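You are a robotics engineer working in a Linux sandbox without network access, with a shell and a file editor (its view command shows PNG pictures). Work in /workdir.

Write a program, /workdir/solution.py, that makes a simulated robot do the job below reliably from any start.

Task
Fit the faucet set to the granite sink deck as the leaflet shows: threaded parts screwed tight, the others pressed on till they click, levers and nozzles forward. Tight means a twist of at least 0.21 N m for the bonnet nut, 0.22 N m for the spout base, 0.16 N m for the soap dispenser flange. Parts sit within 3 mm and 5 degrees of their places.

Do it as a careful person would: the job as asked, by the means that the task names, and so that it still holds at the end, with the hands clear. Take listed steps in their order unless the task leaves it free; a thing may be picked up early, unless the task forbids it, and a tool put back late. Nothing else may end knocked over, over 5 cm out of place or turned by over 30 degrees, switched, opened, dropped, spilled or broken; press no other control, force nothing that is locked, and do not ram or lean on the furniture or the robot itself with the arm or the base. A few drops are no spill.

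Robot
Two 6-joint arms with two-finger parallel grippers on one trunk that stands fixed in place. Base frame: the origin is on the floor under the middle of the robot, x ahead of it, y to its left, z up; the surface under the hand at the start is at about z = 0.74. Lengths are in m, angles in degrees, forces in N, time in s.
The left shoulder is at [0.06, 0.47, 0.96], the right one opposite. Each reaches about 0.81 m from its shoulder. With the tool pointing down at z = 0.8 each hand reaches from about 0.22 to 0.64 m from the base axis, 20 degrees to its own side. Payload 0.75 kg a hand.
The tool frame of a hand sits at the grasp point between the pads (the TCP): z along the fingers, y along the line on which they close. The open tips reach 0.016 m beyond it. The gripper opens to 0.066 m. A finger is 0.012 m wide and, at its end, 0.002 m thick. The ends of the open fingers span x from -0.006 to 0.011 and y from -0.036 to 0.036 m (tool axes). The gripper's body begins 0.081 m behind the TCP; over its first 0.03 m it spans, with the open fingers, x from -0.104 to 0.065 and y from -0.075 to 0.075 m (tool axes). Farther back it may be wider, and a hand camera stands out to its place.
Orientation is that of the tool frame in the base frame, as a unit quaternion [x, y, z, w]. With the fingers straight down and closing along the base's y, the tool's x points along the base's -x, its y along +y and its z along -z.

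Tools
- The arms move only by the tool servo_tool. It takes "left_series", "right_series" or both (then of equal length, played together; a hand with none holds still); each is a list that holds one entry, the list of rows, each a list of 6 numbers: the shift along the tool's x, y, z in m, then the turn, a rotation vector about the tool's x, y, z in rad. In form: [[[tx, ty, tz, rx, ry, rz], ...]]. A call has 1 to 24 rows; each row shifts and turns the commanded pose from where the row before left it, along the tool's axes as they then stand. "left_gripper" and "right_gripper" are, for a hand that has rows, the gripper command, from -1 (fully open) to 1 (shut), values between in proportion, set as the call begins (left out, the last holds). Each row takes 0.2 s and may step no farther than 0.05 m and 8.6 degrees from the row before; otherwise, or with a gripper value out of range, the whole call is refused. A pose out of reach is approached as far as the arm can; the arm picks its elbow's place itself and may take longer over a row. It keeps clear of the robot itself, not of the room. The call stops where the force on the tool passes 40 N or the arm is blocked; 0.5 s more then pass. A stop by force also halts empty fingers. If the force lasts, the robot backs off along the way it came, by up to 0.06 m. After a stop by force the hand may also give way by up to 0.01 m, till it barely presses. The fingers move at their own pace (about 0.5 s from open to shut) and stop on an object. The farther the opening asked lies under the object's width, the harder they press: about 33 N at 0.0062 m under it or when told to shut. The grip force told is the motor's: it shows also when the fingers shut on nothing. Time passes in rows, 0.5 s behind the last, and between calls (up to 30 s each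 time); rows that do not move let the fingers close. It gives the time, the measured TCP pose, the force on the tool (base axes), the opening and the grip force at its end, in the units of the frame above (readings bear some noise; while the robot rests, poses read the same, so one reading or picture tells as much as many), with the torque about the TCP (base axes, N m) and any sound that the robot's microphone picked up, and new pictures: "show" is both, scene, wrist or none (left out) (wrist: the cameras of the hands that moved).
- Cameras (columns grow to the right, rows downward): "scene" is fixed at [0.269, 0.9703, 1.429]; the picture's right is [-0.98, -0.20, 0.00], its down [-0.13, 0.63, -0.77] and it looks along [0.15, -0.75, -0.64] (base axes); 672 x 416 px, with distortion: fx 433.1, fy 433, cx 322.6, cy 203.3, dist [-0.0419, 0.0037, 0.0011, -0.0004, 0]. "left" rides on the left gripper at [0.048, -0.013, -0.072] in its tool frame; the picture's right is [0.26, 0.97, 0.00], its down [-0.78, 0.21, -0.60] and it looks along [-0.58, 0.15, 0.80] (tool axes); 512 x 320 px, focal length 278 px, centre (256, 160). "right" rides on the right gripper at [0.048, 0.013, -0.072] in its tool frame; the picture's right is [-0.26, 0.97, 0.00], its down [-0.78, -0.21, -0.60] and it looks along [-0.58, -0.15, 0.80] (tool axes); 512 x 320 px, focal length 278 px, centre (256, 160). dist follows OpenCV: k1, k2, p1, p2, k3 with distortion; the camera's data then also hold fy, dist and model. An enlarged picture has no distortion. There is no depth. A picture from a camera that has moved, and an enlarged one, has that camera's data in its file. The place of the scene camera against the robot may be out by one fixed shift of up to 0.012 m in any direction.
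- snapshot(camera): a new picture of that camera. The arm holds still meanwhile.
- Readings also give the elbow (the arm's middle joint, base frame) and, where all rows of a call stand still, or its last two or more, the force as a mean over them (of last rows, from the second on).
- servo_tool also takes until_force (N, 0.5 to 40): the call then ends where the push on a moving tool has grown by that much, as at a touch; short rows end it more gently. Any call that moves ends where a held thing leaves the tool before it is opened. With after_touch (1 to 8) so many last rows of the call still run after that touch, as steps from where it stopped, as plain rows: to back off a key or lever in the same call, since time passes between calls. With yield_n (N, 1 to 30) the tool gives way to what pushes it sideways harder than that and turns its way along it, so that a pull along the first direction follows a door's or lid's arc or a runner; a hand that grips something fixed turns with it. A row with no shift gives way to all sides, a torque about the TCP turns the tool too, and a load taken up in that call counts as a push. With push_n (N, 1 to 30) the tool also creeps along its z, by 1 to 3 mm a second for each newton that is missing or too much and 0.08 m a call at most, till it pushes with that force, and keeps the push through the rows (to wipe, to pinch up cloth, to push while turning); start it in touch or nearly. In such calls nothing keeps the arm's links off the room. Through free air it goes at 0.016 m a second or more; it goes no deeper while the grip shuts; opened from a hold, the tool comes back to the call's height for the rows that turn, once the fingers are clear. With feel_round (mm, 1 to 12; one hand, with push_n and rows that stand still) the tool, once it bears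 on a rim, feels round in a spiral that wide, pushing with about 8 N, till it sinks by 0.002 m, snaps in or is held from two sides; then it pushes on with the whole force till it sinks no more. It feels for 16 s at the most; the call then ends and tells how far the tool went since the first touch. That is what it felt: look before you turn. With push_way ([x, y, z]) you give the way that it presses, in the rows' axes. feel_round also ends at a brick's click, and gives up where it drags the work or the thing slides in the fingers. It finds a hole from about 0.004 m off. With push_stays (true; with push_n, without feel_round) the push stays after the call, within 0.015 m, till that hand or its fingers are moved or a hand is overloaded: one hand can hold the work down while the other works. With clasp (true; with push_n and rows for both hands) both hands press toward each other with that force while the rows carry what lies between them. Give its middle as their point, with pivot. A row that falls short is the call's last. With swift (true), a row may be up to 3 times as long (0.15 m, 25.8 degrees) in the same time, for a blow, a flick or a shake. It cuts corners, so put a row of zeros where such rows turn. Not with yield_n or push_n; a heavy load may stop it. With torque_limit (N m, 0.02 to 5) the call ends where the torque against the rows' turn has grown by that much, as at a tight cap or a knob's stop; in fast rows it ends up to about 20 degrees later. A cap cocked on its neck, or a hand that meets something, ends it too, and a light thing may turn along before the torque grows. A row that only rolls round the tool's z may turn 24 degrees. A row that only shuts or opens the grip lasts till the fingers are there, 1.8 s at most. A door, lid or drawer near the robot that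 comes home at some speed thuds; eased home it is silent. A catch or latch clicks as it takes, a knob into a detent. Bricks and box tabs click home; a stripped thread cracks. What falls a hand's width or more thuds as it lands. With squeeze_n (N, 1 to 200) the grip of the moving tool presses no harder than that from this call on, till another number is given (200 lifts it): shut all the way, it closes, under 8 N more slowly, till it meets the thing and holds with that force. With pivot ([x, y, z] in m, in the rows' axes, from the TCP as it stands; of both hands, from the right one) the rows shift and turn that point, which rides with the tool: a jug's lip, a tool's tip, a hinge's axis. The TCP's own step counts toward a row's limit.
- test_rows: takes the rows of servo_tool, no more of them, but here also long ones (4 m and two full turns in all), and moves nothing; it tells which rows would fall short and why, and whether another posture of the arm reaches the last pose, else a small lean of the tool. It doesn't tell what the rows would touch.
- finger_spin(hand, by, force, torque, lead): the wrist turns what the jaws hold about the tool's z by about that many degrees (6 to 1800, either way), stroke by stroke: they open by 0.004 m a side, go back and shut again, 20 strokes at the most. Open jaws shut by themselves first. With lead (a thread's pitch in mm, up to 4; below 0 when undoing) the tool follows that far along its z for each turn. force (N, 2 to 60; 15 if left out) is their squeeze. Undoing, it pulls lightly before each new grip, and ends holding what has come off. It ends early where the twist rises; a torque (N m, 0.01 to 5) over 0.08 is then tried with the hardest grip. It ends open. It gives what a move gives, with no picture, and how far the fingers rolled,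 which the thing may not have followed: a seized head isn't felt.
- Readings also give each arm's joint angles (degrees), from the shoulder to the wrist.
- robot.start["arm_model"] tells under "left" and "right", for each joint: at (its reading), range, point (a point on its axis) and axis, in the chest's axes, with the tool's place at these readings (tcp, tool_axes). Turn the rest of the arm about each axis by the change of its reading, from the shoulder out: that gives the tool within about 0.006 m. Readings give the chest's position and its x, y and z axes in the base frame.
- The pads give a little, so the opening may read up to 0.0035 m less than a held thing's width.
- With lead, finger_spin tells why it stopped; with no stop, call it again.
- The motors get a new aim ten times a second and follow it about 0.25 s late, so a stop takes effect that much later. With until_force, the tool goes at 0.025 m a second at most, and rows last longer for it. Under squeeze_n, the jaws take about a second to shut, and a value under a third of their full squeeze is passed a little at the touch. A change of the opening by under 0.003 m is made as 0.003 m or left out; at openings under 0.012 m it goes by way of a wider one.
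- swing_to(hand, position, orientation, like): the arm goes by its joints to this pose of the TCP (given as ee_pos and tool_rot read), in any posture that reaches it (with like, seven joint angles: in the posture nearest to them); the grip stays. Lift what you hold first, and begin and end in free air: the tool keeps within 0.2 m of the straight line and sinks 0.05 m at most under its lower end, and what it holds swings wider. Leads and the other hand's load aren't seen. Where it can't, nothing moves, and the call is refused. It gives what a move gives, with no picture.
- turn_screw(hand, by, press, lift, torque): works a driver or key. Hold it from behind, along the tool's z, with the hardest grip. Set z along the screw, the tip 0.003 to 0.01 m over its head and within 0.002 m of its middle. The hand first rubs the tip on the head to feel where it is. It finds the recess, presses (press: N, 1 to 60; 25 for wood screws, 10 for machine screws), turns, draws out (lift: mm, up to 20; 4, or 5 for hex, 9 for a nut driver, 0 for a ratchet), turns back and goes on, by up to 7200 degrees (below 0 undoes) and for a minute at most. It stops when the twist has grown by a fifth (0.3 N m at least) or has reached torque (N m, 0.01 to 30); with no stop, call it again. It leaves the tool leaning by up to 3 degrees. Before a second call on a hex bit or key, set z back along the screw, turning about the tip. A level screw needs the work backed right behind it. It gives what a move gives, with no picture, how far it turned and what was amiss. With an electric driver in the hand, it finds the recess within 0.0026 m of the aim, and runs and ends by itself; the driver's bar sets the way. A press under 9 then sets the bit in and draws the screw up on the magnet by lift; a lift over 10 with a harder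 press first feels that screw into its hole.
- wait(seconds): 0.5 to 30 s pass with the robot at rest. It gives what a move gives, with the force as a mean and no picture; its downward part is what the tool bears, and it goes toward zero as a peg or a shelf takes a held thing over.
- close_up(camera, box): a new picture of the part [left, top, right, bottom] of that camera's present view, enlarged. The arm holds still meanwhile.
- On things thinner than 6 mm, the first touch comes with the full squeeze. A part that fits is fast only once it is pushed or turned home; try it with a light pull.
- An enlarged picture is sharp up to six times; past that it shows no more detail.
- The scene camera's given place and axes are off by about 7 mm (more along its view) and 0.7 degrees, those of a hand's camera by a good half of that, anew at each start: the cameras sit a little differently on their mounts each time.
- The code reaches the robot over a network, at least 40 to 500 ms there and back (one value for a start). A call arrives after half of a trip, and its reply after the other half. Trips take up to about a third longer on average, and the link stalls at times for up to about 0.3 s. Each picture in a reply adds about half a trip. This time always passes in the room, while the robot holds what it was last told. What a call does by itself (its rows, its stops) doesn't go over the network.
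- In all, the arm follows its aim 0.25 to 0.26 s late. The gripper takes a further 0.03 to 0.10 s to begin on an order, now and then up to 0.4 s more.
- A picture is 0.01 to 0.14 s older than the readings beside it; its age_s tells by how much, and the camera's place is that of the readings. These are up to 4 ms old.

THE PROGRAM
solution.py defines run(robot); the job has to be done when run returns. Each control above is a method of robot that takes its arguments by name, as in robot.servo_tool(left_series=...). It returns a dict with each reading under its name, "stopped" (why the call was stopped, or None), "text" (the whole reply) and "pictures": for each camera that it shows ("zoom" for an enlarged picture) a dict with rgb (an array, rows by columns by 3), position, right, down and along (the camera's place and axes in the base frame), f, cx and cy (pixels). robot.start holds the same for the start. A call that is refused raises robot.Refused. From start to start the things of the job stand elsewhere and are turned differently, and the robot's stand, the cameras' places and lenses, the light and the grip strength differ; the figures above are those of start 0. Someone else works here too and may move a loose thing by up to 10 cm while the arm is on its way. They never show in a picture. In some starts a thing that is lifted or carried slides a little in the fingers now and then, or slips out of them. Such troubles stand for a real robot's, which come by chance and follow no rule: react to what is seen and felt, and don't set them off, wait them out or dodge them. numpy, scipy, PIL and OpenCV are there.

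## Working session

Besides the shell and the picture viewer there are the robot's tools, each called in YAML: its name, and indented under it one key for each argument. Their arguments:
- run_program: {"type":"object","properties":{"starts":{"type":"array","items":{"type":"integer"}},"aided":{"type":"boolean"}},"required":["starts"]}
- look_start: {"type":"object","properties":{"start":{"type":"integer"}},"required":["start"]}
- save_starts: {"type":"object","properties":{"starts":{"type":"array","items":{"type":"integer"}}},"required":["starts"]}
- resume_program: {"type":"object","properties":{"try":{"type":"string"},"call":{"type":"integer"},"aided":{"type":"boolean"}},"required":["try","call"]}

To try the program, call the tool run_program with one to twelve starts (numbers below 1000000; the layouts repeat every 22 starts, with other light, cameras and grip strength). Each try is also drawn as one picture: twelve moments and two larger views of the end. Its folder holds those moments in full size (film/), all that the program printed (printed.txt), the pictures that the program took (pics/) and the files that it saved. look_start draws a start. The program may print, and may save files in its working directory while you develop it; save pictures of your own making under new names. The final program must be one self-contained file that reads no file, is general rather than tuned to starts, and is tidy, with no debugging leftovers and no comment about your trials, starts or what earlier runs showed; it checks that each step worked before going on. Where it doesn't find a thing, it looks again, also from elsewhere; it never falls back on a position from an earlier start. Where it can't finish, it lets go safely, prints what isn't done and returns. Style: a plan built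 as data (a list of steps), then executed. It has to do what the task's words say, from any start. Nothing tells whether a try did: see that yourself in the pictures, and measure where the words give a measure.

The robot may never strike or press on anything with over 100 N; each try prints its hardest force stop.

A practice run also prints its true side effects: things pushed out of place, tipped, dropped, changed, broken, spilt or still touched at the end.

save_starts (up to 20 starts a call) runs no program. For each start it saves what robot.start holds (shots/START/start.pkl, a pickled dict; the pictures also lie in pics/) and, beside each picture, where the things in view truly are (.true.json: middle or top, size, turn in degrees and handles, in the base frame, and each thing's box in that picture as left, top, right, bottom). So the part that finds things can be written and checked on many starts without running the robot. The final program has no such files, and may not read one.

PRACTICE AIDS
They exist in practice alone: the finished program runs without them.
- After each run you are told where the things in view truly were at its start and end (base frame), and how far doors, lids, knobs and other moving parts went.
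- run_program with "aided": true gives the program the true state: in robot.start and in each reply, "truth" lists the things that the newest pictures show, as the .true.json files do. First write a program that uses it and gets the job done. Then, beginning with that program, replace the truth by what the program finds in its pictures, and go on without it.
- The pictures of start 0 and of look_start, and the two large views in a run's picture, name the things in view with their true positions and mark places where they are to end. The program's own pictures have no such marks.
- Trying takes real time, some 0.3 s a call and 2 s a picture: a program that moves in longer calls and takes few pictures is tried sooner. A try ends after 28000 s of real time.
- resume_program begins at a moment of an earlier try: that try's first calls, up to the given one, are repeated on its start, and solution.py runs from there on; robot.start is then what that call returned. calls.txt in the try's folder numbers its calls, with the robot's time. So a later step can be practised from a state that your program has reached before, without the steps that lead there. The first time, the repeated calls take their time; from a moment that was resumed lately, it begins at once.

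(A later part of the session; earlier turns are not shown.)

```bash
cd /workdir; cat src/50_grasp.py src/60_route.py
```

```text
# ---------------------------------------------------------------- grasps

SPINS = np.arange(0, 360, 5) * DEG
PITCHES = np.arange(-175, 181, 5) * DEG


@dataclass(frozen=True)
class Grip:
    """A round or hexagonal stretch of a part's axis that the fingers may close on (mm, degrees).

    Only a firm grip serves to fasten the part. On a soft part the fingers shut no farther than a given gap.
    The stretch may also lie on a nozzle that sticks out at some height.
    """
    low: float
    high: float
    width: float
    opening: float = 0.0
    sides: int = 0
    cost: float = 0.0
    shut: float = 0.0
    depth: float = 9.0
    steepest: float = 62.0
    firm: bool = True
    nozzle: float = 0.0

    @property
    def frame(self):
        return shift(z=self.nozzle * MM) @ turn(1, math.pi / 2 * bool(self.nozzle))

    @property
    def gap(self):
        return min((self.opening or self.width + 16) * MM, GRIP_OPEN)

    def poses(self):
        """Tool poses in the part's frame, by spin about the stretch and pitch from its top."""
        length, pitch = self.high - self.low, PITCHES
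        pad_z = 16.5 - np.minimum(min(length / 2, self.depth), max(self.depth, 9) - 3 * np.sin(pitch) ** 2)
        pad_x = 3 + np.clip(2 * np.sin(2 * pitch), -1, 1) * max(0, 5 - length / 3)
        corners = (16.5 - pad_z) * -np.cos(pitch) - (np.array([[-2], [8]]) - pad_x) * np.sin(pitch)
        middle = (self.low + self.high) / 2
        height = np.where(np.cos(pitch) > 0, np.maximum(middle, self.low - corners.min(0)), np.minimum(middle, self.high - corners.max(0)))
        return self.frame @ turn(2, SPINS)[:, None] @ shift(z=height * MM) @ hand_down(0, pitch) @ shift(-pad_x * MM, 0, -pad_z * MM)


GRIPS = {
    "gasket": [Grip(-depth, 3 + depth, 52, 66, cost=cost, shut=47) for depth, cost in ((4.5, 0), (2, 1.5), (0, 3))],
    "cartridge": [Grip(27, 36, 12.6, 30)],
    "spout base": [Grip(14, 34, 36)],
    "nut": [Grip(2.5, 15, 32, sides=6), Grip(2.5, 15, 36, 48, cost=2, firm=False)],
    "escutcheon": [Grip(10, 29, 45.5)],
    "lever": [Grip(14, 30, 27), Grip(20, 30, 27, cost=0.3)],
    "button": [Grip(10, 17, 22, 36)],
    "cap": [Grip(2.5, 15, 35.4), Grip(10, 16, 35.4, 45, cost=2, depth=3.5, firm=False)],
    "cover": [Grip(27, 51, 41)],
    "flange": [Grip(9, 22, 31)],
    "holder": [Grip(23, 40, 32), Grip(33, 40, 31, 41, cost=2, depth=3.5, firm=False)],
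    "pump": [Grip(53.5, 61, 22, 32), Grip(63, 78, 7, 17, cost=0.3, depth=5), Grip(30, 50, 12, 22, cost=0.3),
             Grip(53.5, 61, 22, 31, cost=1.5, depth=3), Grip(30, 50, 12, 21, cost=1.5, depth=2.7)],
    "pump head": [Grip(3, 20, 23), Grip(14, 21, 23, 33, cost=2, depth=3.5, firm=False),
                  Grip(18, 36, 6.8, 18, cost=2, firm=False, nozzle=18)],
    "sprayer": [Grip(34, 58, 24), Grip(60, 80, 25.5, cost=0.1), Grip(88, 106, 26.8, cost=0.2),
                Grip(34, 58, 24, 31, cost=1.5), Grip(10, 28, 20, 28, cost=2, firm=False)],
    "spout": [Grip(low, low + 20, 20, 38, cost=low / 100, depth=12, steepest=82) for low in (52, 72, 92, 112)],
    "air gap body": [Grip(12, 32, 30)],
    "soap stud": [Grip(4, 15, 20)],
}
# The top faces that the fingertips can press on: inner and outer radius, and height (mm).
TOPS = {"gasket": (14, 26, 3), "lever": (4.5, 12, 32), "button": (0, 10, 18.5), "cap": (0, 16, 16), "cover": (0, 16, 57.5),
        "holder": (11.7, 15.4, 40), "pump head": (0, 10, 22)}
KEYED = ("lever", "pump head", "sprayer", "spout")

# How a part can rest on the table: the lean of its axis and its roll about it (degrees), and how unusual that is.
STANDING, UPSIDE_DOWN = (0, 0, 0), (180, 0, 1)
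RESTS = {
    "gasket": [STANDING],
    "cartridge": [STANDING, (79.6, 0, 1)],
    "spout base": [STANDING, (105, 0, 1), UPSIDE_DOWN],
    "nut": [STANDING, (90, 0, 1), UPSIDE_DOWN],
    "escutcheon": [STANDING, (97, 0, 1), UPSIDE_DOWN],
    "lever": [STANDING, (93.5, 82.5, 1), (93.5, -82.5, 1), (174, 0, 1)],
    "button": [STANDING, (45, 0, 1), UPSIDE_DOWN],
    "cap": [STANDING, (90, 0, 1), UPSIDE_DOWN],
    "cover": [STANDING, (90, 0, 0)],
    "flange": [STANDING, (107, 0, 1), UPSIDE_DOWN],
    "holder": [STANDING, (105, 0, 1), (56, 0, 1), UPSIDE_DOWN],
    "pump": [(81, 0, 0)],
    "pump head": [STANDING, (90, 81, 1), (90, -81, 1), UPSIDE_DOWN],
    "sprayer": [(89, 90, 0), (89, -90, 0)],
    "spout": [(91, 90, 1), (91, -90, 1)],
}


def family(kind):
    """The kind without its colour."""
    return kind.split(" ", 1)[1] if kind.startswith(("red ", "blue ", "hot ", "cold ")) else kind


class Grasps:
    """All the ways to hold one kind of part, as arrays by grip, spin and pitch."""

    def __init__(self, kind, shape, hand):
        self.hand, self.grips, self.keyed = hand, GRIPS[family(kind)], family(kind) in KEYED
        self.round = not self.keyed and not self.grips[0].sides
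        self.poses = np.array([grip.poses() for grip in self.grips])
        self.rests = rest_poses(kind, shape)
        self.costs = np.zeros(self.poses.shape[:3])
        self.flimsy = np.reshape([0 if grip.firm else np.inf for grip in self.grips], (-1, 1, 1))
        for grip, poses, costs in zip(self.grips, self.poses, self.costs):
            costs += grip.cost
            if kind == "spout":
                costs += np.where(np.abs(np.cos(SPINS)) < 0.6, (np.cos(SPINS) / 0.3) ** 2, np.inf)[:, None]
            if grip.sides:
                costs[np.abs(wrap(SPINS - math.pi / 2, 2 * math.pi / grip.sides)) > DEG] = np.inf
            points = np.vstack([hand.points(gap) - [0, 0, back] for gap in ((grip.width + 7) * MM, grip.gap) for back in (0, 15 * MM)])
            room = self.room(shape, shape.solid, poses if self.keyed else poses[:1], points, np.tile(np.array([0.5, 0.5, 6])[hand.margins], 4))
            costs += np.where(room < 0, np.inf, 0)
            if self.keyed:
                places = apply(inverse(grip.frame), (np.moveaxis(np.indices(shape.solid.shape), 0, -1) - 1) * shape.cell + shape.low)
                outlying = shape.solid & (np.linalg.norm(places[..., :2], axis=-1) >= (grip.width / 2 + 2.5) * MM)
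                room = self.room(shape, outlying, poses, hand.points(grip.width * MM), 0)
                costs += np.where(room < 1.5, np.inf, np.maximum(4 - room, 0) / 1.5)

    @staticmethod
    def room(shape, solid, poses, points, needed):
        """By how many mm more than needed the points of the hand clear, at each pose, some cells of a shape."""
        room = ndimage.distance_transform_edt(~np.pad(solid, 14)) * shape.cell / MM
        cells = (np.clip(shape.cells(apply(row, points)) + 14, 0, np.array(room.shape) - 1) for row in poses)
        return np.array([(room[tuple(np.moveaxis(row, -1, 0))] - needed).min(-1) for row in cells])

    def rate(self, arm, pose, relief, budget=np.inf, any_spin=False):
        """Cost of each grasp for a part at this pose: infinite where the arm can't take and lift it within the budget."""
        costs = self.costs.min(1, keepdims=True) + 0 * self.poses[..., 0, 0] if any_spin else self.costs.copy()
        costs[-self.poses[..., :3, 2] @ pose[2, :3] < math.cos(self.grips[0].steepest * DEG)] = np.inf
        index = costs < budget
        costs[index] += posture_costs(arm, pose @ self.poses[index])
        for k, grip in enumerate(self.grips):
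            for gap, dip in ((grip.gap, 3.5 * MM), (grip.width * MM, 0.5 * MM)):
                for index in np.array_split(np.argwhere((costs < budget)[k]), 6):
                    points = apply(pose @ self.poses[(k, *index.T)], self.hand.points(gap))
                    costs[(k, *index.T)] += relief.crowding(points, self.hand.margins, dip) / 2
        return np.where(costs < budget, costs, np.inf)

    def shared(self, costs):
        """A round part may be turned in the hand at no cost, so any spin counts for all."""
        return costs if self.keyed else np.broadcast_to(costs.min(1, keepdims=True), costs.shape)


def posture_costs(arm, tools):
    """Infinite where the arm can't stand at the tool pose, just above it and just behind it; else low for an easy posture."""
    behind = tools @ shift(z=-0.035)
    q, above = arm.solve(tools), arm.solve(shift(z=0.05) @ tools)
    back, camera = arm.solve(behind, q), (behind @ [0.058, 0, -0.08, 1])[..., [0, 2]]
    fine = (arm.comfortable(q) & arm.comfortable(above) & arm.reaches(back) & (np.abs(q[..., 3] - above[..., 3]) < 40 * DEG)
            & (tools[..., 0, 3] - arm.hand * tools[..., 0, 2] > 0.16) & (camera > np.add(BODY, 0.018)).any(-1))
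    bend, kink = np.minimum(q[..., 2], above[..., 2]) - arm.crank, np.minimum(np.abs(q[..., 4]), np.abs(above[..., 4]))
    cost = (((tools[..., 2, 0] + 0.35) / 0.6) ** 2 + (tools[..., 2, 1] / 0.5) ** 2 + (22 * DEG / bend) ** 3 + (27 * DEG / kink) ** 3
            + (q[..., 1] / (67 * DEG)) ** 20 + (back[..., 2] / (152 * DEG)) ** 30 + (q[..., 3] / (100 * DEG)) ** 4 + (q[..., 5] / (140 * DEG)) ** 4)
    return np.where(fine, cost, np.inf)


def rest_poses(kind, shape):
    """The poses in which a part lies on the plane z = 0 with its middle over the origin, each with how unusual it is."""
    poses = []
    for lean, roll, oddness in RESTS.get(family(kind), ()):
        pose = turn(1, lean * DEG) @ turn(2, roll * DEG)
        middle = apply(pose, shape.middle[None])[0]
        poses.append((shift(-middle[0], -middle[1], -apply(pose, shape.points)[:, 2].min()) @ pose, oddness))
    return poses
# ---------------------------------------------------------------- routes

DETOUR = 2.5
HOPELESS = 60


@dataclass
class Move:
    """Take a part with this arm and grasp, and bring it to the pose."""
    cost: float
    arm: Arm
    grip: Grip
    grasp: np.ndarray
    pose: np.ndarray
    final: bool

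    def __lt__(self, other):
        return self.cost < other.cost


def stroke_costs(costs, steps):
    """Cost of starting at each spin and turning clockwise by so many steps of spin."""
    return np.mean([np.roll(costs, k, 1) for k in range(steps + 1)], 0)


class Router:
    """Chooses the arm and grasp that get a part to its goal, if need be by way of a free spot on the table."""

    def __init__(self, scene, arms):
        self.scene, self.arms, self.known = scene, arms, {}

    def grasps(self, thing):
        if thing.kind not in self.known:
            self.known[thing.kind] = Grasps(thing.kind, thing.shape, self.scene.hand)
        return self.known[thing.kind]

    def best(self, grasps, arm, taking, leaving, pose, final):
        """The cheapest move, given the costs of the grasps at both ends."""
        total = taking + grasps.shared(leaving)
        grip, spin, pitch = np.unravel_index(total.argmin(), total.shape)
        if not grasps.keyed:
            pose = pose @ turn(2, SPINS[leaving[grip, :, pitch].argmin()] - SPINS[spin])
        return Move(total.min(), arm, grasps.grips[grip], grasps.poses[grip, spin, pitch], pose, final)

    def spots(self, relief, radius):
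        """Free places among the things on the table, the roomiest first."""
        area = ConvexHull(self.scene.area).equations
        grid = np.stack(np.meshgrid(np.arange(0.27, 0.6, 0.006), np.arange(-0.5, 0.5, 0.006)), -1).reshape(-1, 2)
        grid = grid[(grid @ area[:, :2].T + area[:, 2] < -radius).all(1)]
        room = cv2.distanceTransform((relief.maps[0] < relief.table).astype(np.uint8), cv2.DIST_L2, 5)[relief.cells(grid)] * relief.CELL
        spots = []
        for index in np.argsort(np.abs(grid[:, 1]) / 6 - np.minimum(room, radius + 0.04)):
            if room[index] > radius and all(np.linalg.norm(grid[index] - spot) > 0.045 for spot in spots):
                spots.append(grid[index])
        return spots[:24]

    def onward(self, grasps, pose, relief, finishing, budget):
        """Cost of taking a part up again from this pose and getting it home."""
        upright = pose[2, 2] > 0.99 and grasps.round
        return min((grasps.rate(arm, pose, relief, budget - grasps.shared(costs), upright) + grasps.shared(costs)).min()
                   for arm, costs in finishing.items())

    def with_caution(self, search, thing, *details):
        """The move that a search finds with wide margins round all things, else with narrower ones."""
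        for caution in (1.0, 0.33, 0.0):
            move = search(thing, *details, self.scene.relief(thing, caution))
            if move.cost < HOPELESS:
                return move
        raise Failed(f"there is no way to get at the {thing.kind}")

    def next_move(self, thing, goal, step):
        return self.with_caution(self.search, thing, goal, step)

    def next_turn(self, thing, goal):
        return self.with_caution(self.search_turn, thing, goal)

    def regrasp(self, thing, threaded):
        return self.with_caution(self.search_hold, thing, threaded)

    def push_on(self, thing):
        return self.with_caution(self.search_push, thing)

    def search(self, thing, goal, step, relief):
        """The first move of the cheapest way to bring a part to its goal."""
        grasps = self.grasps(thing)
        taking = {arm: grasps.rate(arm, thing.pose, relief) for arm in self.arms}
        fitting = {arm: grasps.rate(arm, goal, relief, any_spin=not grasps.keyed) + grasps.flimsy for arm in self.arms}
        if step.twist:
            fitting = {arm: np.minimum(stroke_costs(costs, 12), stroke_costs(costs, 6) + 1.5) for arm, costs in fitting.items()}
        best = min(self.best(grasps, arm, taking[arm], fitting[arm], goal, True) for arm in self.arms)
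        best.cost, finishing = min(best.cost, HOPELESS), dict(fitting)
        for angle in np.arange(-160, 181, 20) * DEG if thing.kind == "sprayer" else ():
            pose, detour = goal @ turn(2, angle), DETOUR + abs(angle)
            for arm in self.arms:
                leaving = grasps.rate(arm, pose, relief, best.cost - detour) + detour + grasps.flimsy
                finishing[arm] = np.minimum(finishing[arm], leaving)
                best = min(best, self.best(grasps, arm, taking[arm], leaving, pose, True))
        least = DETOUR + 1 + sum(min(costs.min() for costs in end.values()) for end in (taking, finishing))
        for pose, detour in self.stopovers(thing, relief):
            if best.cost <= least:
                break
            for arm in self.arms:
                budget = best.cost - detour - min(costs.min() for costs in finishing.values()) - grasps.shared(taking[arm])
                leaving = grasps.rate(arm, shift(z=2.5 * MM) @ pose, relief, budget, grasps.round)
                move = self.best(grasps, arm, taking[arm], leaving + detour, pose, False)
                if move < best:
                    progress = angle_between(thing.pose[:3, 2], UP) - angle_between(pose[:3, 2], UP)
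                    move.cost += min(self.onward(grasps, pose, relief, finishing, best.cost - move.cost), 30 - 5 * progress)
                    best = min(best, move)
        return best

    def search_turn(self, thing, goal, relief):
        """The move that turns a part in its seat as far as it can towards its goal."""
        grasps, moves = self.grasps(thing), []
        angle = heading(inverse(thing.pose) @ goal)
        for arm in self.arms:
            worst = grasps.rate(arm, thing.pose, relief)
            for turned in np.linspace(0, angle, int(abs(angle) / (15 * DEG)) + 2)[1:]:
                pose = thing.pose @ turn(2, turned)
                worst = np.maximum(worst, grasps.rate(arm, pose, relief, np.where(np.isfinite(worst), np.inf, 0)))
                moves.append(self.best(grasps, arm, worst, 10 * abs(angle - turned), pose, True))
        return min(moves)

    def search_hold(self, thing, threaded, relief):
        """The move that takes hold of a part where it is."""
        grasps, moves = self.grasps(thing), []
        for arm in self.arms:
            costs = grasps.rate(arm, thing.pose, relief) + grasps.flimsy
            if threaded:
                costs += stroke_costs(grasps.rate(arm, thing.pose, relief, any_spin=True), 6)
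            moves.append(self.best(grasps, arm, costs, np.zeros_like(costs), thing.pose, True))
        return min(moves)

    def search_push(self, thing, relief):
        """The move that sets the fingertips on a part's top, as upright as can be."""
        inner, outer, height = TOPS[family(thing.kind)]
        grip, moves = Grip(height, height, 0, inner + outer - 2), []
        grasps = (turn(2, SPINS)[:, None] @ shift(z=height * MM) @ hand_down(0, PITCHES[np.abs(PITCHES) < 50 * DEG])).reshape(-1, 4, 4)
        grasps = grasps @ shift(-3 * MM, 0, -16.5 * MM)
        tools = thing.pose @ grasps
        shared = relief.crowding(apply(tools, self.scene.hand.points(grip.gap)), self.scene.hand.margins) + 30 * (1 + grasps[:, 2, 2])
        for arm in self.arms:
            costs = shared + posture_costs(arm, tools)
            moves.append(Move(costs.min(), arm, grip, grasps[costs.argmin()], thing.pose, True))
        return min(moves)

    def drag(self, handle, motion):
        """The move that holds a thing on the deck while the deck makes a motion."""
        scene, grasps = self.scene, self.grasps(handle)
        after = [thing if thing.loose else thing.moved(motion) for thing in scene.things if thing is not handle]
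        ends = (handle.pose, scene.relief(handle)), (motion @ handle.pose, scene.relief(things=after))
        costs = {arm: sum(grasps.rate(arm, *end) for end in ends) + grasps.flimsy for arm in self.arms}
        return min(self.best(grasps, arm, costs[arm], np.zeros_like(costs[arm]), motion @ handle.pose, True) for arm in self.arms)

    def clear_away(self, thing, coming):
        """The move that takes a part to a spot which stays free when other things come."""
        grasps, moves = self.grasps(thing), [Move(HOPELESS, *[None] * 5)]
        later = self.scene.relief(thing, things=self.scene.things + coming)
        taking = {arm: np.minimum(*[grasps.rate(arm, thing.pose, self.scene.relief(thing, caution)) + risk for caution, risk in ((1, 0), (0.33, 3))])
                  for arm in self.arms}
        for (pose, detour), arm in itertools.product(self.stopovers(thing, later), self.arms):
            if min(moves).cost > DETOUR + 1 + taking[arm].min():
                leaving = grasps.rate(arm, shift(z=2.5 * MM) @ pose, later, min(moves).cost - detour - grasps.shared(taking[arm]), grasps.round)
                moves.append(self.best(grasps, arm, taking[arm], leaving + detour, pose, False))
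        if min(moves).cost >= HOPELESS:
            raise Failed(f"there is no way to clear the {thing.kind} away")
        return min(moves)

    def aside(self, arm, thing, hold):
        """A pose on the table at which an arm can leave the part that it holds, else the one where it took it."""
        relief, hand, options = self.scene.relief(thing), self.scene.hand, [(HOPELESS, thing.pose)]
        for pose, detour in self.stopovers(thing, relief):
            poses = pose @ turn(2, [0] if self.grasps(thing).keyed else SPINS[::3])
            tools = shift(z=2.5 * MM) @ poses @ inverse(hold)
            costs = detour + posture_costs(arm, tools) + relief.crowding(apply(tools, hand.points(arm.gap + 0.012)), hand.margins)
            options.append((costs.min(), poses[costs.argmin()]))
        return min(options, key=MERIT)[1]

    def stopovers(self, thing, relief):
        """Poses in which a part can be left on the table and taken anew, with the cost of doing so."""
        grasps = self.grasps(thing)
        for spot in self.spots(relief, 0.02):
            for rest, oddness in grasps.rests:
                for yaw in SPINS[::6] if grasps.keyed or abs(rest[2, 2]) < 0.99 else [0] if grasps.round else SPINS[:12:3]:
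                    pose = shift(*spot, self.scene.table) @ turn(2, yaw) @ rest
                    if not relief.touches(apply(pose, thing.shape.sparse), 2).any():
                        yield pose, DETOUR + 2 * oddness
```

```bash
cd /workdir; cat src/70_work.py src/85_deck.py src/90_job.py
```

```text
# ---------------------------------------------------------------- handling parts

LIFTS = np.array([25, 50, 90, 140, 200, 260]) * MM
FOUND = 0.25
PADS = shift(3 * MM, 0, 9 * MM)


def corners(shape):
    return np.array(list(itertools.product(*zip(shape.low, shape.high))))


class Handler:
    """Moves one arm at a time, takes parts and lets go of them."""

    def __init__(self, robot):
        self.arms = [Arm(robot, "left"), Arm(robot, "right")]
        self.scene = Scene()
        self.router = Router(self.scene, self.arms)
        self.random = np.random.default_rng(0)
        self.arm = None
        self.load = self.hold = self.grip = None

    # -- getting about

    def use(self, arm):
        if self.arm is not arm:
            self.park()
        self.arm = arm

    def park(self):
        self.travel(shift(0.22, 0.55 * self.arm.side, 1.12) @ hand_down(0, 0))

    def clear(self, path, relief, margin=3):
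        """Whether the hand and its load keep clear of all things along a path of joint vectors."""
        points = self.scene.hand.points(self.arm.gap)
        if self.load:
            points = np.vstack([points, apply(self.hold, self.load.shape.sparse)])
        else:
            points = np.vstack([points, self.scene.hand.points((1 - self.arm.grip) / 2 * GRIP_OPEN)[:-len(self.scene.hand.body)]])
        points = apply(self.arm.chain(path)[-1], points)
        return (points[..., 2].min() > relief.table + relief.margins[margin] and points[..., 0].min() > 0.02
                and not relief.touches(points, margin).any())

    def column(self, q, relief):
        """Joint vectors that lift the hand from q stage by stage, drawn towards the shoulder or away as far as the reach demands."""
        arm, stages, drawn = self.arm, [q], 0.0
        tool = arm.chain(q)[-1]
        inward = unit((arm.shoulder - tool[:3, 3]) * [1, 1, 0])
        for lift in LIFTS:
            draws = drawn + np.array(sorted(np.arange(-0.06, 0.1, 0.005), key=abs))
            options = arm.solve(shift(*(lift * UP + draws[:, None] * inward).T) @ tool, stages[-1])
            fine = np.flatnonzero(arm.reaches(options))
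            if not len(fine) or self.clear(stages[-1][None], relief, 1) and not self.clear(np.linspace(stages[-1], options[fine[0]], 4), relief, 0):
                break
            stages, drawn = stages + [options[fine[0]]], draws[fine[0]]
        return stages

    def way_to(self, start, end, relief):
        """Via points that go up from the start, across and down to the end; None if there are none."""
        ups, downs = self.column(start, relief), self.column(end, relief)
        for i, j in sorted(itertools.product(range(len(ups)), range(len(downs))), key=sum):
            near = np.abs(ups[i] - downs[j]).max() < 15 * DEG
            if self.clear(np.linspace(ups[i], downs[j], 8 if near else 30), relief, 2 if near else 3):
                return ups[1:i + 1] + ups[i:i + 1] * (i > 0) + downs[j:j + 1] * (j > 0) + downs[j::-1]
        return None

    def travel(self, tool, **options):
        arm, relief = self.arm, self.scene.relief(self.load)
        end = arm.solve(tool)
        if np.isnan(end).any():
            raise Failed("out of reach")
        if not arm.aim_known:
            arm.swing(arm.goal)
        vias = self.way_to(arm.goal, end, relief)
        if vias is None:
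            home = arm.solve(shift(0.3, 0.25 * arm.side, 1.1) @ hand_down(-0.5 * arm.side, 0.2))
            halves = self.way_to(arm.goal, home, relief), self.way_to(home, end, relief)
            if None in halves:
                raise Failed("no free way")
            vias = halves[0] + halves[1]
        arm.trim = np.zeros(3)
        arm.journey(arm.legs(vias), **options)
        self.feel_load()
        if arm.cut_short:
            raise Lost("the arm was stopped on its way")

    def reach(self, tool):
        """Goes up and round to a tool pose nearby if something stands in the straight way to it."""
        arm = self.arm
        if not self.clear(np.linspace(arm.goal, arm.solve(tool, arm.goal), 12), self.scene.relief(self.load), 1):
            self.travel(tool)

    def standoff(self, tool):
        """The tool pose drawn back along the fingers until the hand is clear of all things, as far as the arm can."""
        arm, relief = self.arm, self.scene.relief()
        backs = tool @ shift(z=-np.array([0.025, 0.035, 0.05, 0.065, 0.08, 0.11]))
        for margin, (back, q) in itertools.product((2, 1, 0), zip(backs, arm.solve(backs, arm.solve(tool)))):
            if arm.reaches(q) and self.clear(q[None], relief, margin):
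                return back
        return backs[1]

    # -- looking

    @staticmethod
    def places_near(tool, rises):
        """Tool poses above and behind the given one, and how far off each is."""
        back = unit(tool[:3, 0] * [1, 1, 0])
        offsets = np.array(list(itertools.product(range(-45, 130, 15), range(-30, 35, 15), rises))) * MM
        offsets = offsets @ [back, np.cross(UP, back), UP]
        return list(zip(shift(*offsets.T) @ tool, 4 * np.linalg.norm(offsets, axis=1)))

    def cameras(self, arm, yaws, tilts):
        """Tool poses at the origin, and for each the place of the camera and its free line of sight."""
        tools = hand_down(yaws * DEG, tilts * DEG) @ turn(0, self.random.uniform(-15, 15, len(yaws)) * DEG)
        cameras = tools @ inverse(arm.sample.tool) @ arm.sample.pose
        return tools, cameras[:, :3, 3], unit(cameras[:, :3, 2] - 0.15 * cameras[:, :3, 1])

    def places_round(self, thing):
        """Tool poses of any orientation that look obliquely at a thing, and how awkward each is."""
        arm, count = self.arm, 900
        tools, eyes, sights = self.cameras(arm, self.random.uniform(-180, 180, count), self.random.uniform(-75, 35, count))
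        farther = self.random.uniform(0, 0.1, count)
        tools = shift(*(thing.middle - eyes - (0.11 + 1.5 * thing.shape.radius + farther)[:, None] * sights).T) @ tools
        awkward = 0.5 + 1.5 * farther + 0.5 * np.abs(sights[:, 2] + 0.72)
        return list(zip(*(values[arm.comfortable(arm.solve(tools))] for values in (tools, awkward))))

    def lookout(self, places, points, blockers=(), margin=3):
        """Of (tool pose, cost), the free pose from which the camera best sees the points past the fingers and the load."""
        arm, relief = self.arm, self.scene.relief(self.load)
        view = arm.sample.with_gap(arm.gap if self.load else (1 - arm.grip) / 2 * GRIP_OPEN)
        views = [view.within(view.tool @ inverse(tool)) for tool, _ in places]
        hopes = np.array([moved.shows(points).mean() - cost for moved, (_, cost) in zip(views, places)])
        options = []
        for index in np.argsort(-hopes):
            if options and (len(options) > 50 or hopes[index] < max(options, key=MERIT)[0]):
                break
            tool, cost = places[index]
            q = arm.solve(tool)
            if arm.comfortable(q) and self.clear(q[None], relief, margin):
                in_front = list(blockers) + ([(self.load.shape, tool @ self.hold)] if self.load else [])
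                options.append((views[index].shows(points, in_front).mean() - cost, tool))
        if not options:
            raise Failed("no place to look from")
        return max(options, key=MERIT)[1]

    def look_at(self, thing, tool=None):
        """A view of the thing, from near a tool pose if that shows enough of it."""
        points = apply(thing.pose, thing.shape.sparse)
        places = self.places_round(thing) + (self.places_near(tool, (30, 50, 70, 100)) if tool is not None else [])
        self.arm.set_gap(GRIP_OPEN)
        self.travel(self.lookout(places, points[::len(points) // 60 + 1], self.scene.around(thing.middle, thing)), show="wrist")
        return self.arm.view()

    def sight(self, thing, view):
        """Corrects the pose of a resting thing."""
        lean = 0.2 if thing.pose[2, 2] > 0.999 and thing.kind != "spout" else 1.5
        pose, score = locate(thing.shape, thing.pose, [view], (3.5, 3.5, 1.2, lean, lean, 5),
                             others=self.scene.around(thing.middle, thing))
        if score < FOUND:
            raise Lost(f"the {thing.kind} is not where it was")
        thing.pose = pose

    @property
    def squash(self):
        """How a soft load is narrowed between the fingers."""
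        return np.diag([1, self.arm.gap / (self.grip.width * MM) if self.grip.shut else 1, 1, 1])

    def measure_hold(self):
        """Finds how the load lies in the fingers, as far as it can be seen."""
        arm, load = self.arm, self.load
        view = arm.view().enlarged(apply(arm.pose @ self.hold, corners(load.shape)))
        others = [(shape, inverse(view.tool) @ pose) for shape, pose in self.scene.around(view.tool[:3, 3], load)]
        guesses = [(0.06, (1.2, 0.4, 1.2, 1, 1.5, 1), PADS), (0, (3.5, 0.4, 3.5, 1.5, 7, 2), PADS)]
        if not self.router.grasps(load).round:
            guesses.append((0, (1, 1, 1, 1, 1, 9), self.hold @ shift(z=self.grip.low * MM)))
        fits = [(locate(load.shape, self.squash @ self.hold, [view.within(view.tool)], spread, frame, others), favour)
                for favour, spread, frame in guesses]
        (fitted, score), _ = max(fits, key=lambda fit: fit[0][1] + fit[1])
        if 0 < score < FOUND:
            self.doubt_load()
        self.hold = fitted @ inverse(self.squash @ self.hold) @ self.hold

    def doubt_load(self):
        """Gives up on a load that is not seen where it should be. A soft one is first squeezed, to feel if it is there at all."""
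        if self.grip.shut:
            self.arm.fingers((self.grip.shut - 8) * MM)
            self.feel_load(self.arm.reply[self.arm.name + "_grip_force"] < 2)
        raise Failed(f"the {self.load.kind} lies badly in the fingers")

    def feel_load(self, gone=False):
        if self.load and (gone or self.arm.gap < max(self.grip.width * (0.6 if self.grip.shut else 1) - 8, 2) * MM):
            kind, self.load = self.load.kind, None
            raise Lost(f"the {kind} is not in the fingers")

    # -- taking and letting go

    def aim_at(self, thing, move):
        """Looks at a thing from near the grasp; returns False if it has shifted so far that the move has to be planned anew."""
        self.use(move.arm)
        planned = thing.pose @ move.grasp
        self.sight(thing, self.look_at(thing, planned))
        return np.linalg.norm((thing.pose @ move.grasp - planned)[:3, 3]) < 5 * MM

    def pinch(self, grip):
        """Closes on a soft part in small steps, and anew if it has been squashed too far."""
        for _ in range(3):
            for gap in grip.shut + np.array([7, 3.5, 0]):
                self.arm.fingers(gap * MM)
            if self.arm.gap > (grip.shut + 0.2) * MM:
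                break

    def grab(self, thing, move):
        arm, tool = self.arm, thing.pose @ move.grasp
        arm.set_gap(move.grip.gap)
        self.travel(self.standoff(tool))
        if not arm.approach(tool, tool[:3, 2]):
            raise Lost(f"the fingers met something on their way to the {thing.kind}")
        if move.grip.shut:
            self.pinch(move.grip)
        else:
            arm.fingers(0)
        self.load, self.hold, self.grip = thing, inverse(arm.pose) @ thing.pose, move.grip
        self.hold[1, 3], arm.clicks = inverse(move.grasp)[1, 3], 0
        self.feel_load()

    def lift(self):
        self.arm.glide(shift(z=0.048) @ self.arm.target, step=0.008, show="wrist")
        self.feel_load()
        self.measure_hold()

    def let_go(self):
        arm = self.arm
        if self.load.loose:
            self.load.pose = arm.pose @ self.hold
        self.load = None
        arm.fingers(self.grip.gap)
        if not arm.aim_known:
            arm.swing(arm.q)
        arm.glide(self.standoff(arm.target), step=0.008)

    def set_down(self, pose):
        thing, tool = self.load, pose @ inverse(self.hold)
        self.travel(shift(z=0.03) @ tool)
        if not self.arm.approach(shift(z=-MM) @ tool, -UP):
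            self.arm.ease()
        self.let_go()
        thing.pose = shift(*((thing.pose - pose)[:3, 3] * [1, 1, 0])) @ pose

    def pick_up(self, thing, move):
        """Takes and lifts a thing; returns False if the move has to be planned anew."""
        if not self.aim_at(thing, move):
            return False
        self.grab(thing, move)
        self.lift()
        return True
# ---------------------------------------------------------------- making room behind the deck

HANDLES = ("air gap body", "cap", "cover", "soap stud", "holder")
AWKWARD = 5.0
ASTRAY = 40 * MM


def swung(deck, side, distance):
    """The deck's pose once the foot on one side has come forward by a distance, while the other has stayed."""
    return about(deck @ shift(0, -side * DECK_FOOT), turn(2, side * np.sign(deck[0, 0]) * distance / (2 * DECK_FOOT))) @ deck


class Shifter(Fitter):
    """Slides the deck forward, end by end, when it keeps the hands from a part behind it, and back again later."""

    def __init__(self, robot):
        super().__init__(robot)
        self.deck_place, self.returns_left = None, 6

    def under(self, deck, things, margin):
        """The things that the deck would meet or cover at a pose."""
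        return [thing for thing in things
                if (np.abs(apply(inverse(deck) @ thing.pose, thing.shape.sparse)) < [0.047 + margin, 0.244, 0.068]).all(1).any()]

    def fits(self, *decks):
        fixtures = self.scene.of_kind(*FIXTURES)
        return not any(self.under(deck, fixtures, 0.01) or abs(heading(inverse(self.deck_place) @ deck)) > 20 * DEG for deck in decks)

    def on_deck_at(self, deck):
        return [thing.moved(deck @ inverse(self.scene.deck.pose)) for thing in self.scene.on_deck()]

    def pull_for(self, thing):
        """The side to pull first, and the deck's pose then and in the end, to get at a part; None if that is not called for."""
        scene, grasps, deck = self.scene, self.router.grasps(thing), self.scene.deck.pose

        def awkwardness(pose):
            relief = scene.relief(thing, things=scene.of_kind(*FIXTURES) + self.on_deck_at(pose))
            return min(grasps.rate(arm, thing.pose, relief, 2 * AWKWARD).min() for arm in self.arms)

        if thing.middle[0] < deck[0, 3] + 0.05 or awkwardness(deck) < AWKWARD:
            return None
        enough = awkwardness(shift(-0.25) @ deck) + 1
        if awkwardness(deck) <= enough:
            return None
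        pulls = itertools.combinations_with_replacement(np.arange(0, 0.121, 0.02), 2)
        for (short, long), side in itertools.product(sorted(pulls, key=lambda pull: sum(pull) + 0.6 * pull[1])[1:], (1, -1)):
            halfway = swung(deck, side, long)
            end = swung(halfway, -side, short)
            if self.fits(halfway, end) and awkwardness(end) < enough:
                return side, swung(halfway, side, 0.008), shift(-0.008) @ end
        return None

    def way_back(self):
        """The side to push and the deck's pose then, if it is astray and nothing lies behind it any more."""
        deck = self.scene.deck.pose
        behind = self.under(shift(0.08) @ self.deck_place, [thing for thing in self.scene.things if thing.is_part], 0.08)
        feet = np.array([[0, DECK_FOOT, 0], [0, -DECK_FOOT, 0]])
        astray = (apply(self.deck_place, feet) - apply(deck, feet))[:, 0]
        side = 1 - 2 * astray.argmax()
        back = swung(deck, side, -astray.max())
        if astray.max() < ASTRAY or not self.returns_left or not self.fits(back) or any(thing.middle[0] > deck[0, 3] for thing in behind):
            return None
        self.returns_left -= 1
        return side, back, back

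    def drag(self, side, pose):
        """Takes the deck by a thing on one side, and swings it to a pose."""
        scene, deck = self.scene, self.scene.deck.pose
        handles = [thing for thing in scene.on_deck() if thing.kind in HANDLES and side * (inverse(deck) @ thing.pose)[1, 3] > 0]
        move, handle = min(((self.router.drag(handle, pose @ inverse(deck)), handle) for handle in handles), key=MERIT)
        if move.cost >= HOPELESS:
            return False
        self.use(move.arm)
        self.follow_deck([self.look_at(handle, handle.pose @ move.grasp)], handle.middle)
        self.grab(handle, move)
        pivot, angle = scene.deck.pose @ shift(0, -side * DECK_FOOT), heading(inverse(deck) @ pose)
        motions = about(pivot, turn(2, np.linspace(0, angle, int(abs(angle) / (0.6 * DEG)) + 2)[1:]))
        self.arm.play(self.arm.through(motions @ self.arm.target))
        self.arm.learn_trim((1, 1, 0))
        self.arm.play([self.arm.goal], rest=4)
        lag = (self.arm.pose - self.arm.target)[:3, 3] * [1, 1, 0]
        scene.move_deck(shift(*lag) @ motions[-1])
        self.arm.trim = self.arm.trim * [0, 0, 1]
        self.arm.glide(shift(*lag) @ self.arm.target)
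        self.let_go()
        return True

    def make_room(self, thing, steps):
        """Shifts the deck as far as it is needed to get at a part, after clearing away the parts in front of it."""
        scene = self.scene
        if self.deck_place is None:
            self.deck_place = scene.deck.pose
        shifting = self.pull_for(thing) or self.way_back()
        if not shifting:
            return False
        side, halfway, end = shifting
        for _ in range(12):
            ahead = [other for other in scene.things if other.is_part and (other.middle - scene.deck.middle)[0] < 0]
            in_the_way = self.under(halfway, ahead, 0.018) + self.under(end, ahead, 0.018)
            if not in_the_way:
                break
            move = self.router.clear_away(in_the_way[0], [*self.on_deck_at(shift(-0.02) @ halfway), *self.on_deck_at(shift(-0.02) @ end)])
            if self.pick_up(in_the_way[0], move):
                self.set_down(move.pose)
        if in_the_way or not self.drag(side, halfway):
            return False
        self.survey(steps)
        return True
# ---------------------------------------------------------------- the job

ATTEMPTS = 6
HEIGHT_TOLERANCE = 3 * MM
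TURN_TOLERANCE = 2.5 * DEG
LOCKED_TURN_TOLERANCE = 4.2 * DEG


class Job(Shifter):
    """Works through a plan, and starts a step over when it goes wrong."""

    def __init__(self, robot, plan):
        super().__init__(robot)
        self.troubles = (Failed, robot.Refused, ArithmeticError, LookupError, ValueError, cv2.error)
        self.to_do = list(plan)

    def part_for(self, step):
        things = [thing for thing in self.scene.of_kind(step.part) if thing.loose]
        if not things:
            raise Lost(f"the {step.part} can't be found")
        return min(things, key=lambda thing: np.linalg.norm((thing.pose - self.home(step))[:3, 3]))

    def mount(self, step, thing, latched=False):
        """Brings a part to its station, by as many moves as that takes, and fastens it; returns whether it got fast."""
        for _ in range(8):
            move = self.router.next_move(thing, shift(z=step.entry * step.ring * MM) @ self.home(step), step)
            if self.aim_at(thing, move):
                self.grab(thing, move)
                if latched:
                    self.pull_off()
                self.lift()
                if move.final and step.ring:
                    return self.drop(step, move.pose)
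                if move.final:
                    return self.fasten(step, self.insert(step, move.pose))
                self.set_down(move.pose)
                latched = False
        raise Failed(f"the {step.part} can't be brought to its station")

    def finish(self, step, thing, fast):
        """Checks a part on its station, and presses, turns or refits it until it sits right."""
        presses = nudges = 0
        for _ in range(14):
            height, turned = self.check(step, thing)
            if step.swivels and abs(turned) > min(TURN_TOLERANCE + nudges * DEG / 2, LOCKED_TURN_TOLERANCE):
                self.straighten(step, thing, -np.sign(turned) * min(1 + nudges, 4) * DEG)
                nudges += abs(turned) < 8 * DEG
            elif abs(turned) > LOCKED_TURN_TOLERANCE or not self.in_line(step, thing):
                fast = self.mount(step, thing, latched=step.clicks)
            elif fast and height < HEIGHT_TOLERANCE + presses * MM:
                return
            elif presses < 3:
                fast, presses = self.fasten_again(step, thing), presses + 1
            else:
                break
        raise Failed(f"the {step.part} does not sit right")

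    def fit(self, step):
        for _ in range(6):
            if not self.make_room(self.part_for(step), self.to_do):
                break
        thing = self.part_for(step)
        self.finish(step, thing, not self.in_line(step, thing) and self.mount(step, thing))
        thing.pose, thing.loose = self.seated(step, thing), False

    def free_hand(self):
        """Takes the hand away from the work, and leaves on the table what it holds."""
        arm = self.arm
        arm.push = 0
        if self.load and not self.load.loose:
            self.let_go()
        elif self.load:
            self.set_down(self.router.aside(arm, self.load, self.hold))
        else:
            arm.fingers(max(arm.gap, (1 - arm.grip) / 2 * GRIP_OPEN))
            arm.glide(self.standoff(arm.target), step=0.008)

    def carry_out(self):
        """Fits the parts one by one; those that it could not fit stay in to_do."""
        failures, surveyed = 0, False
        while self.to_do and failures < ATTEMPTS:
            step = self.to_do[0]
            try:
                if failures:
                    self.free_hand()
                if not surveyed:
                    self.survey(self.to_do)
                surveyed = True
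                self.fit(step)
                print(f"{step.part} fitted at the {step.station}")
                self.to_do, failures = self.to_do[1:], 0
            except self.troubles as trouble:
                print(f"{step.part}: {trouble}")
                failures, surveyed = failures + 1, False

    def withdraw(self):
        """Lets go of everything and parks the arm."""
        for action in [self.free_hand] * bool(self.to_do) + [self.park]:
            try:
                action()
            except self.troubles as trouble:
                print(trouble)


def run(robot):
    job = Job(robot, PLAN)
    job.carry_out()
    job.withdraw()
    print("Not done: " + ", ".join(step.part for step in job.to_do) if job.to_do else "All parts are fitted.")
```

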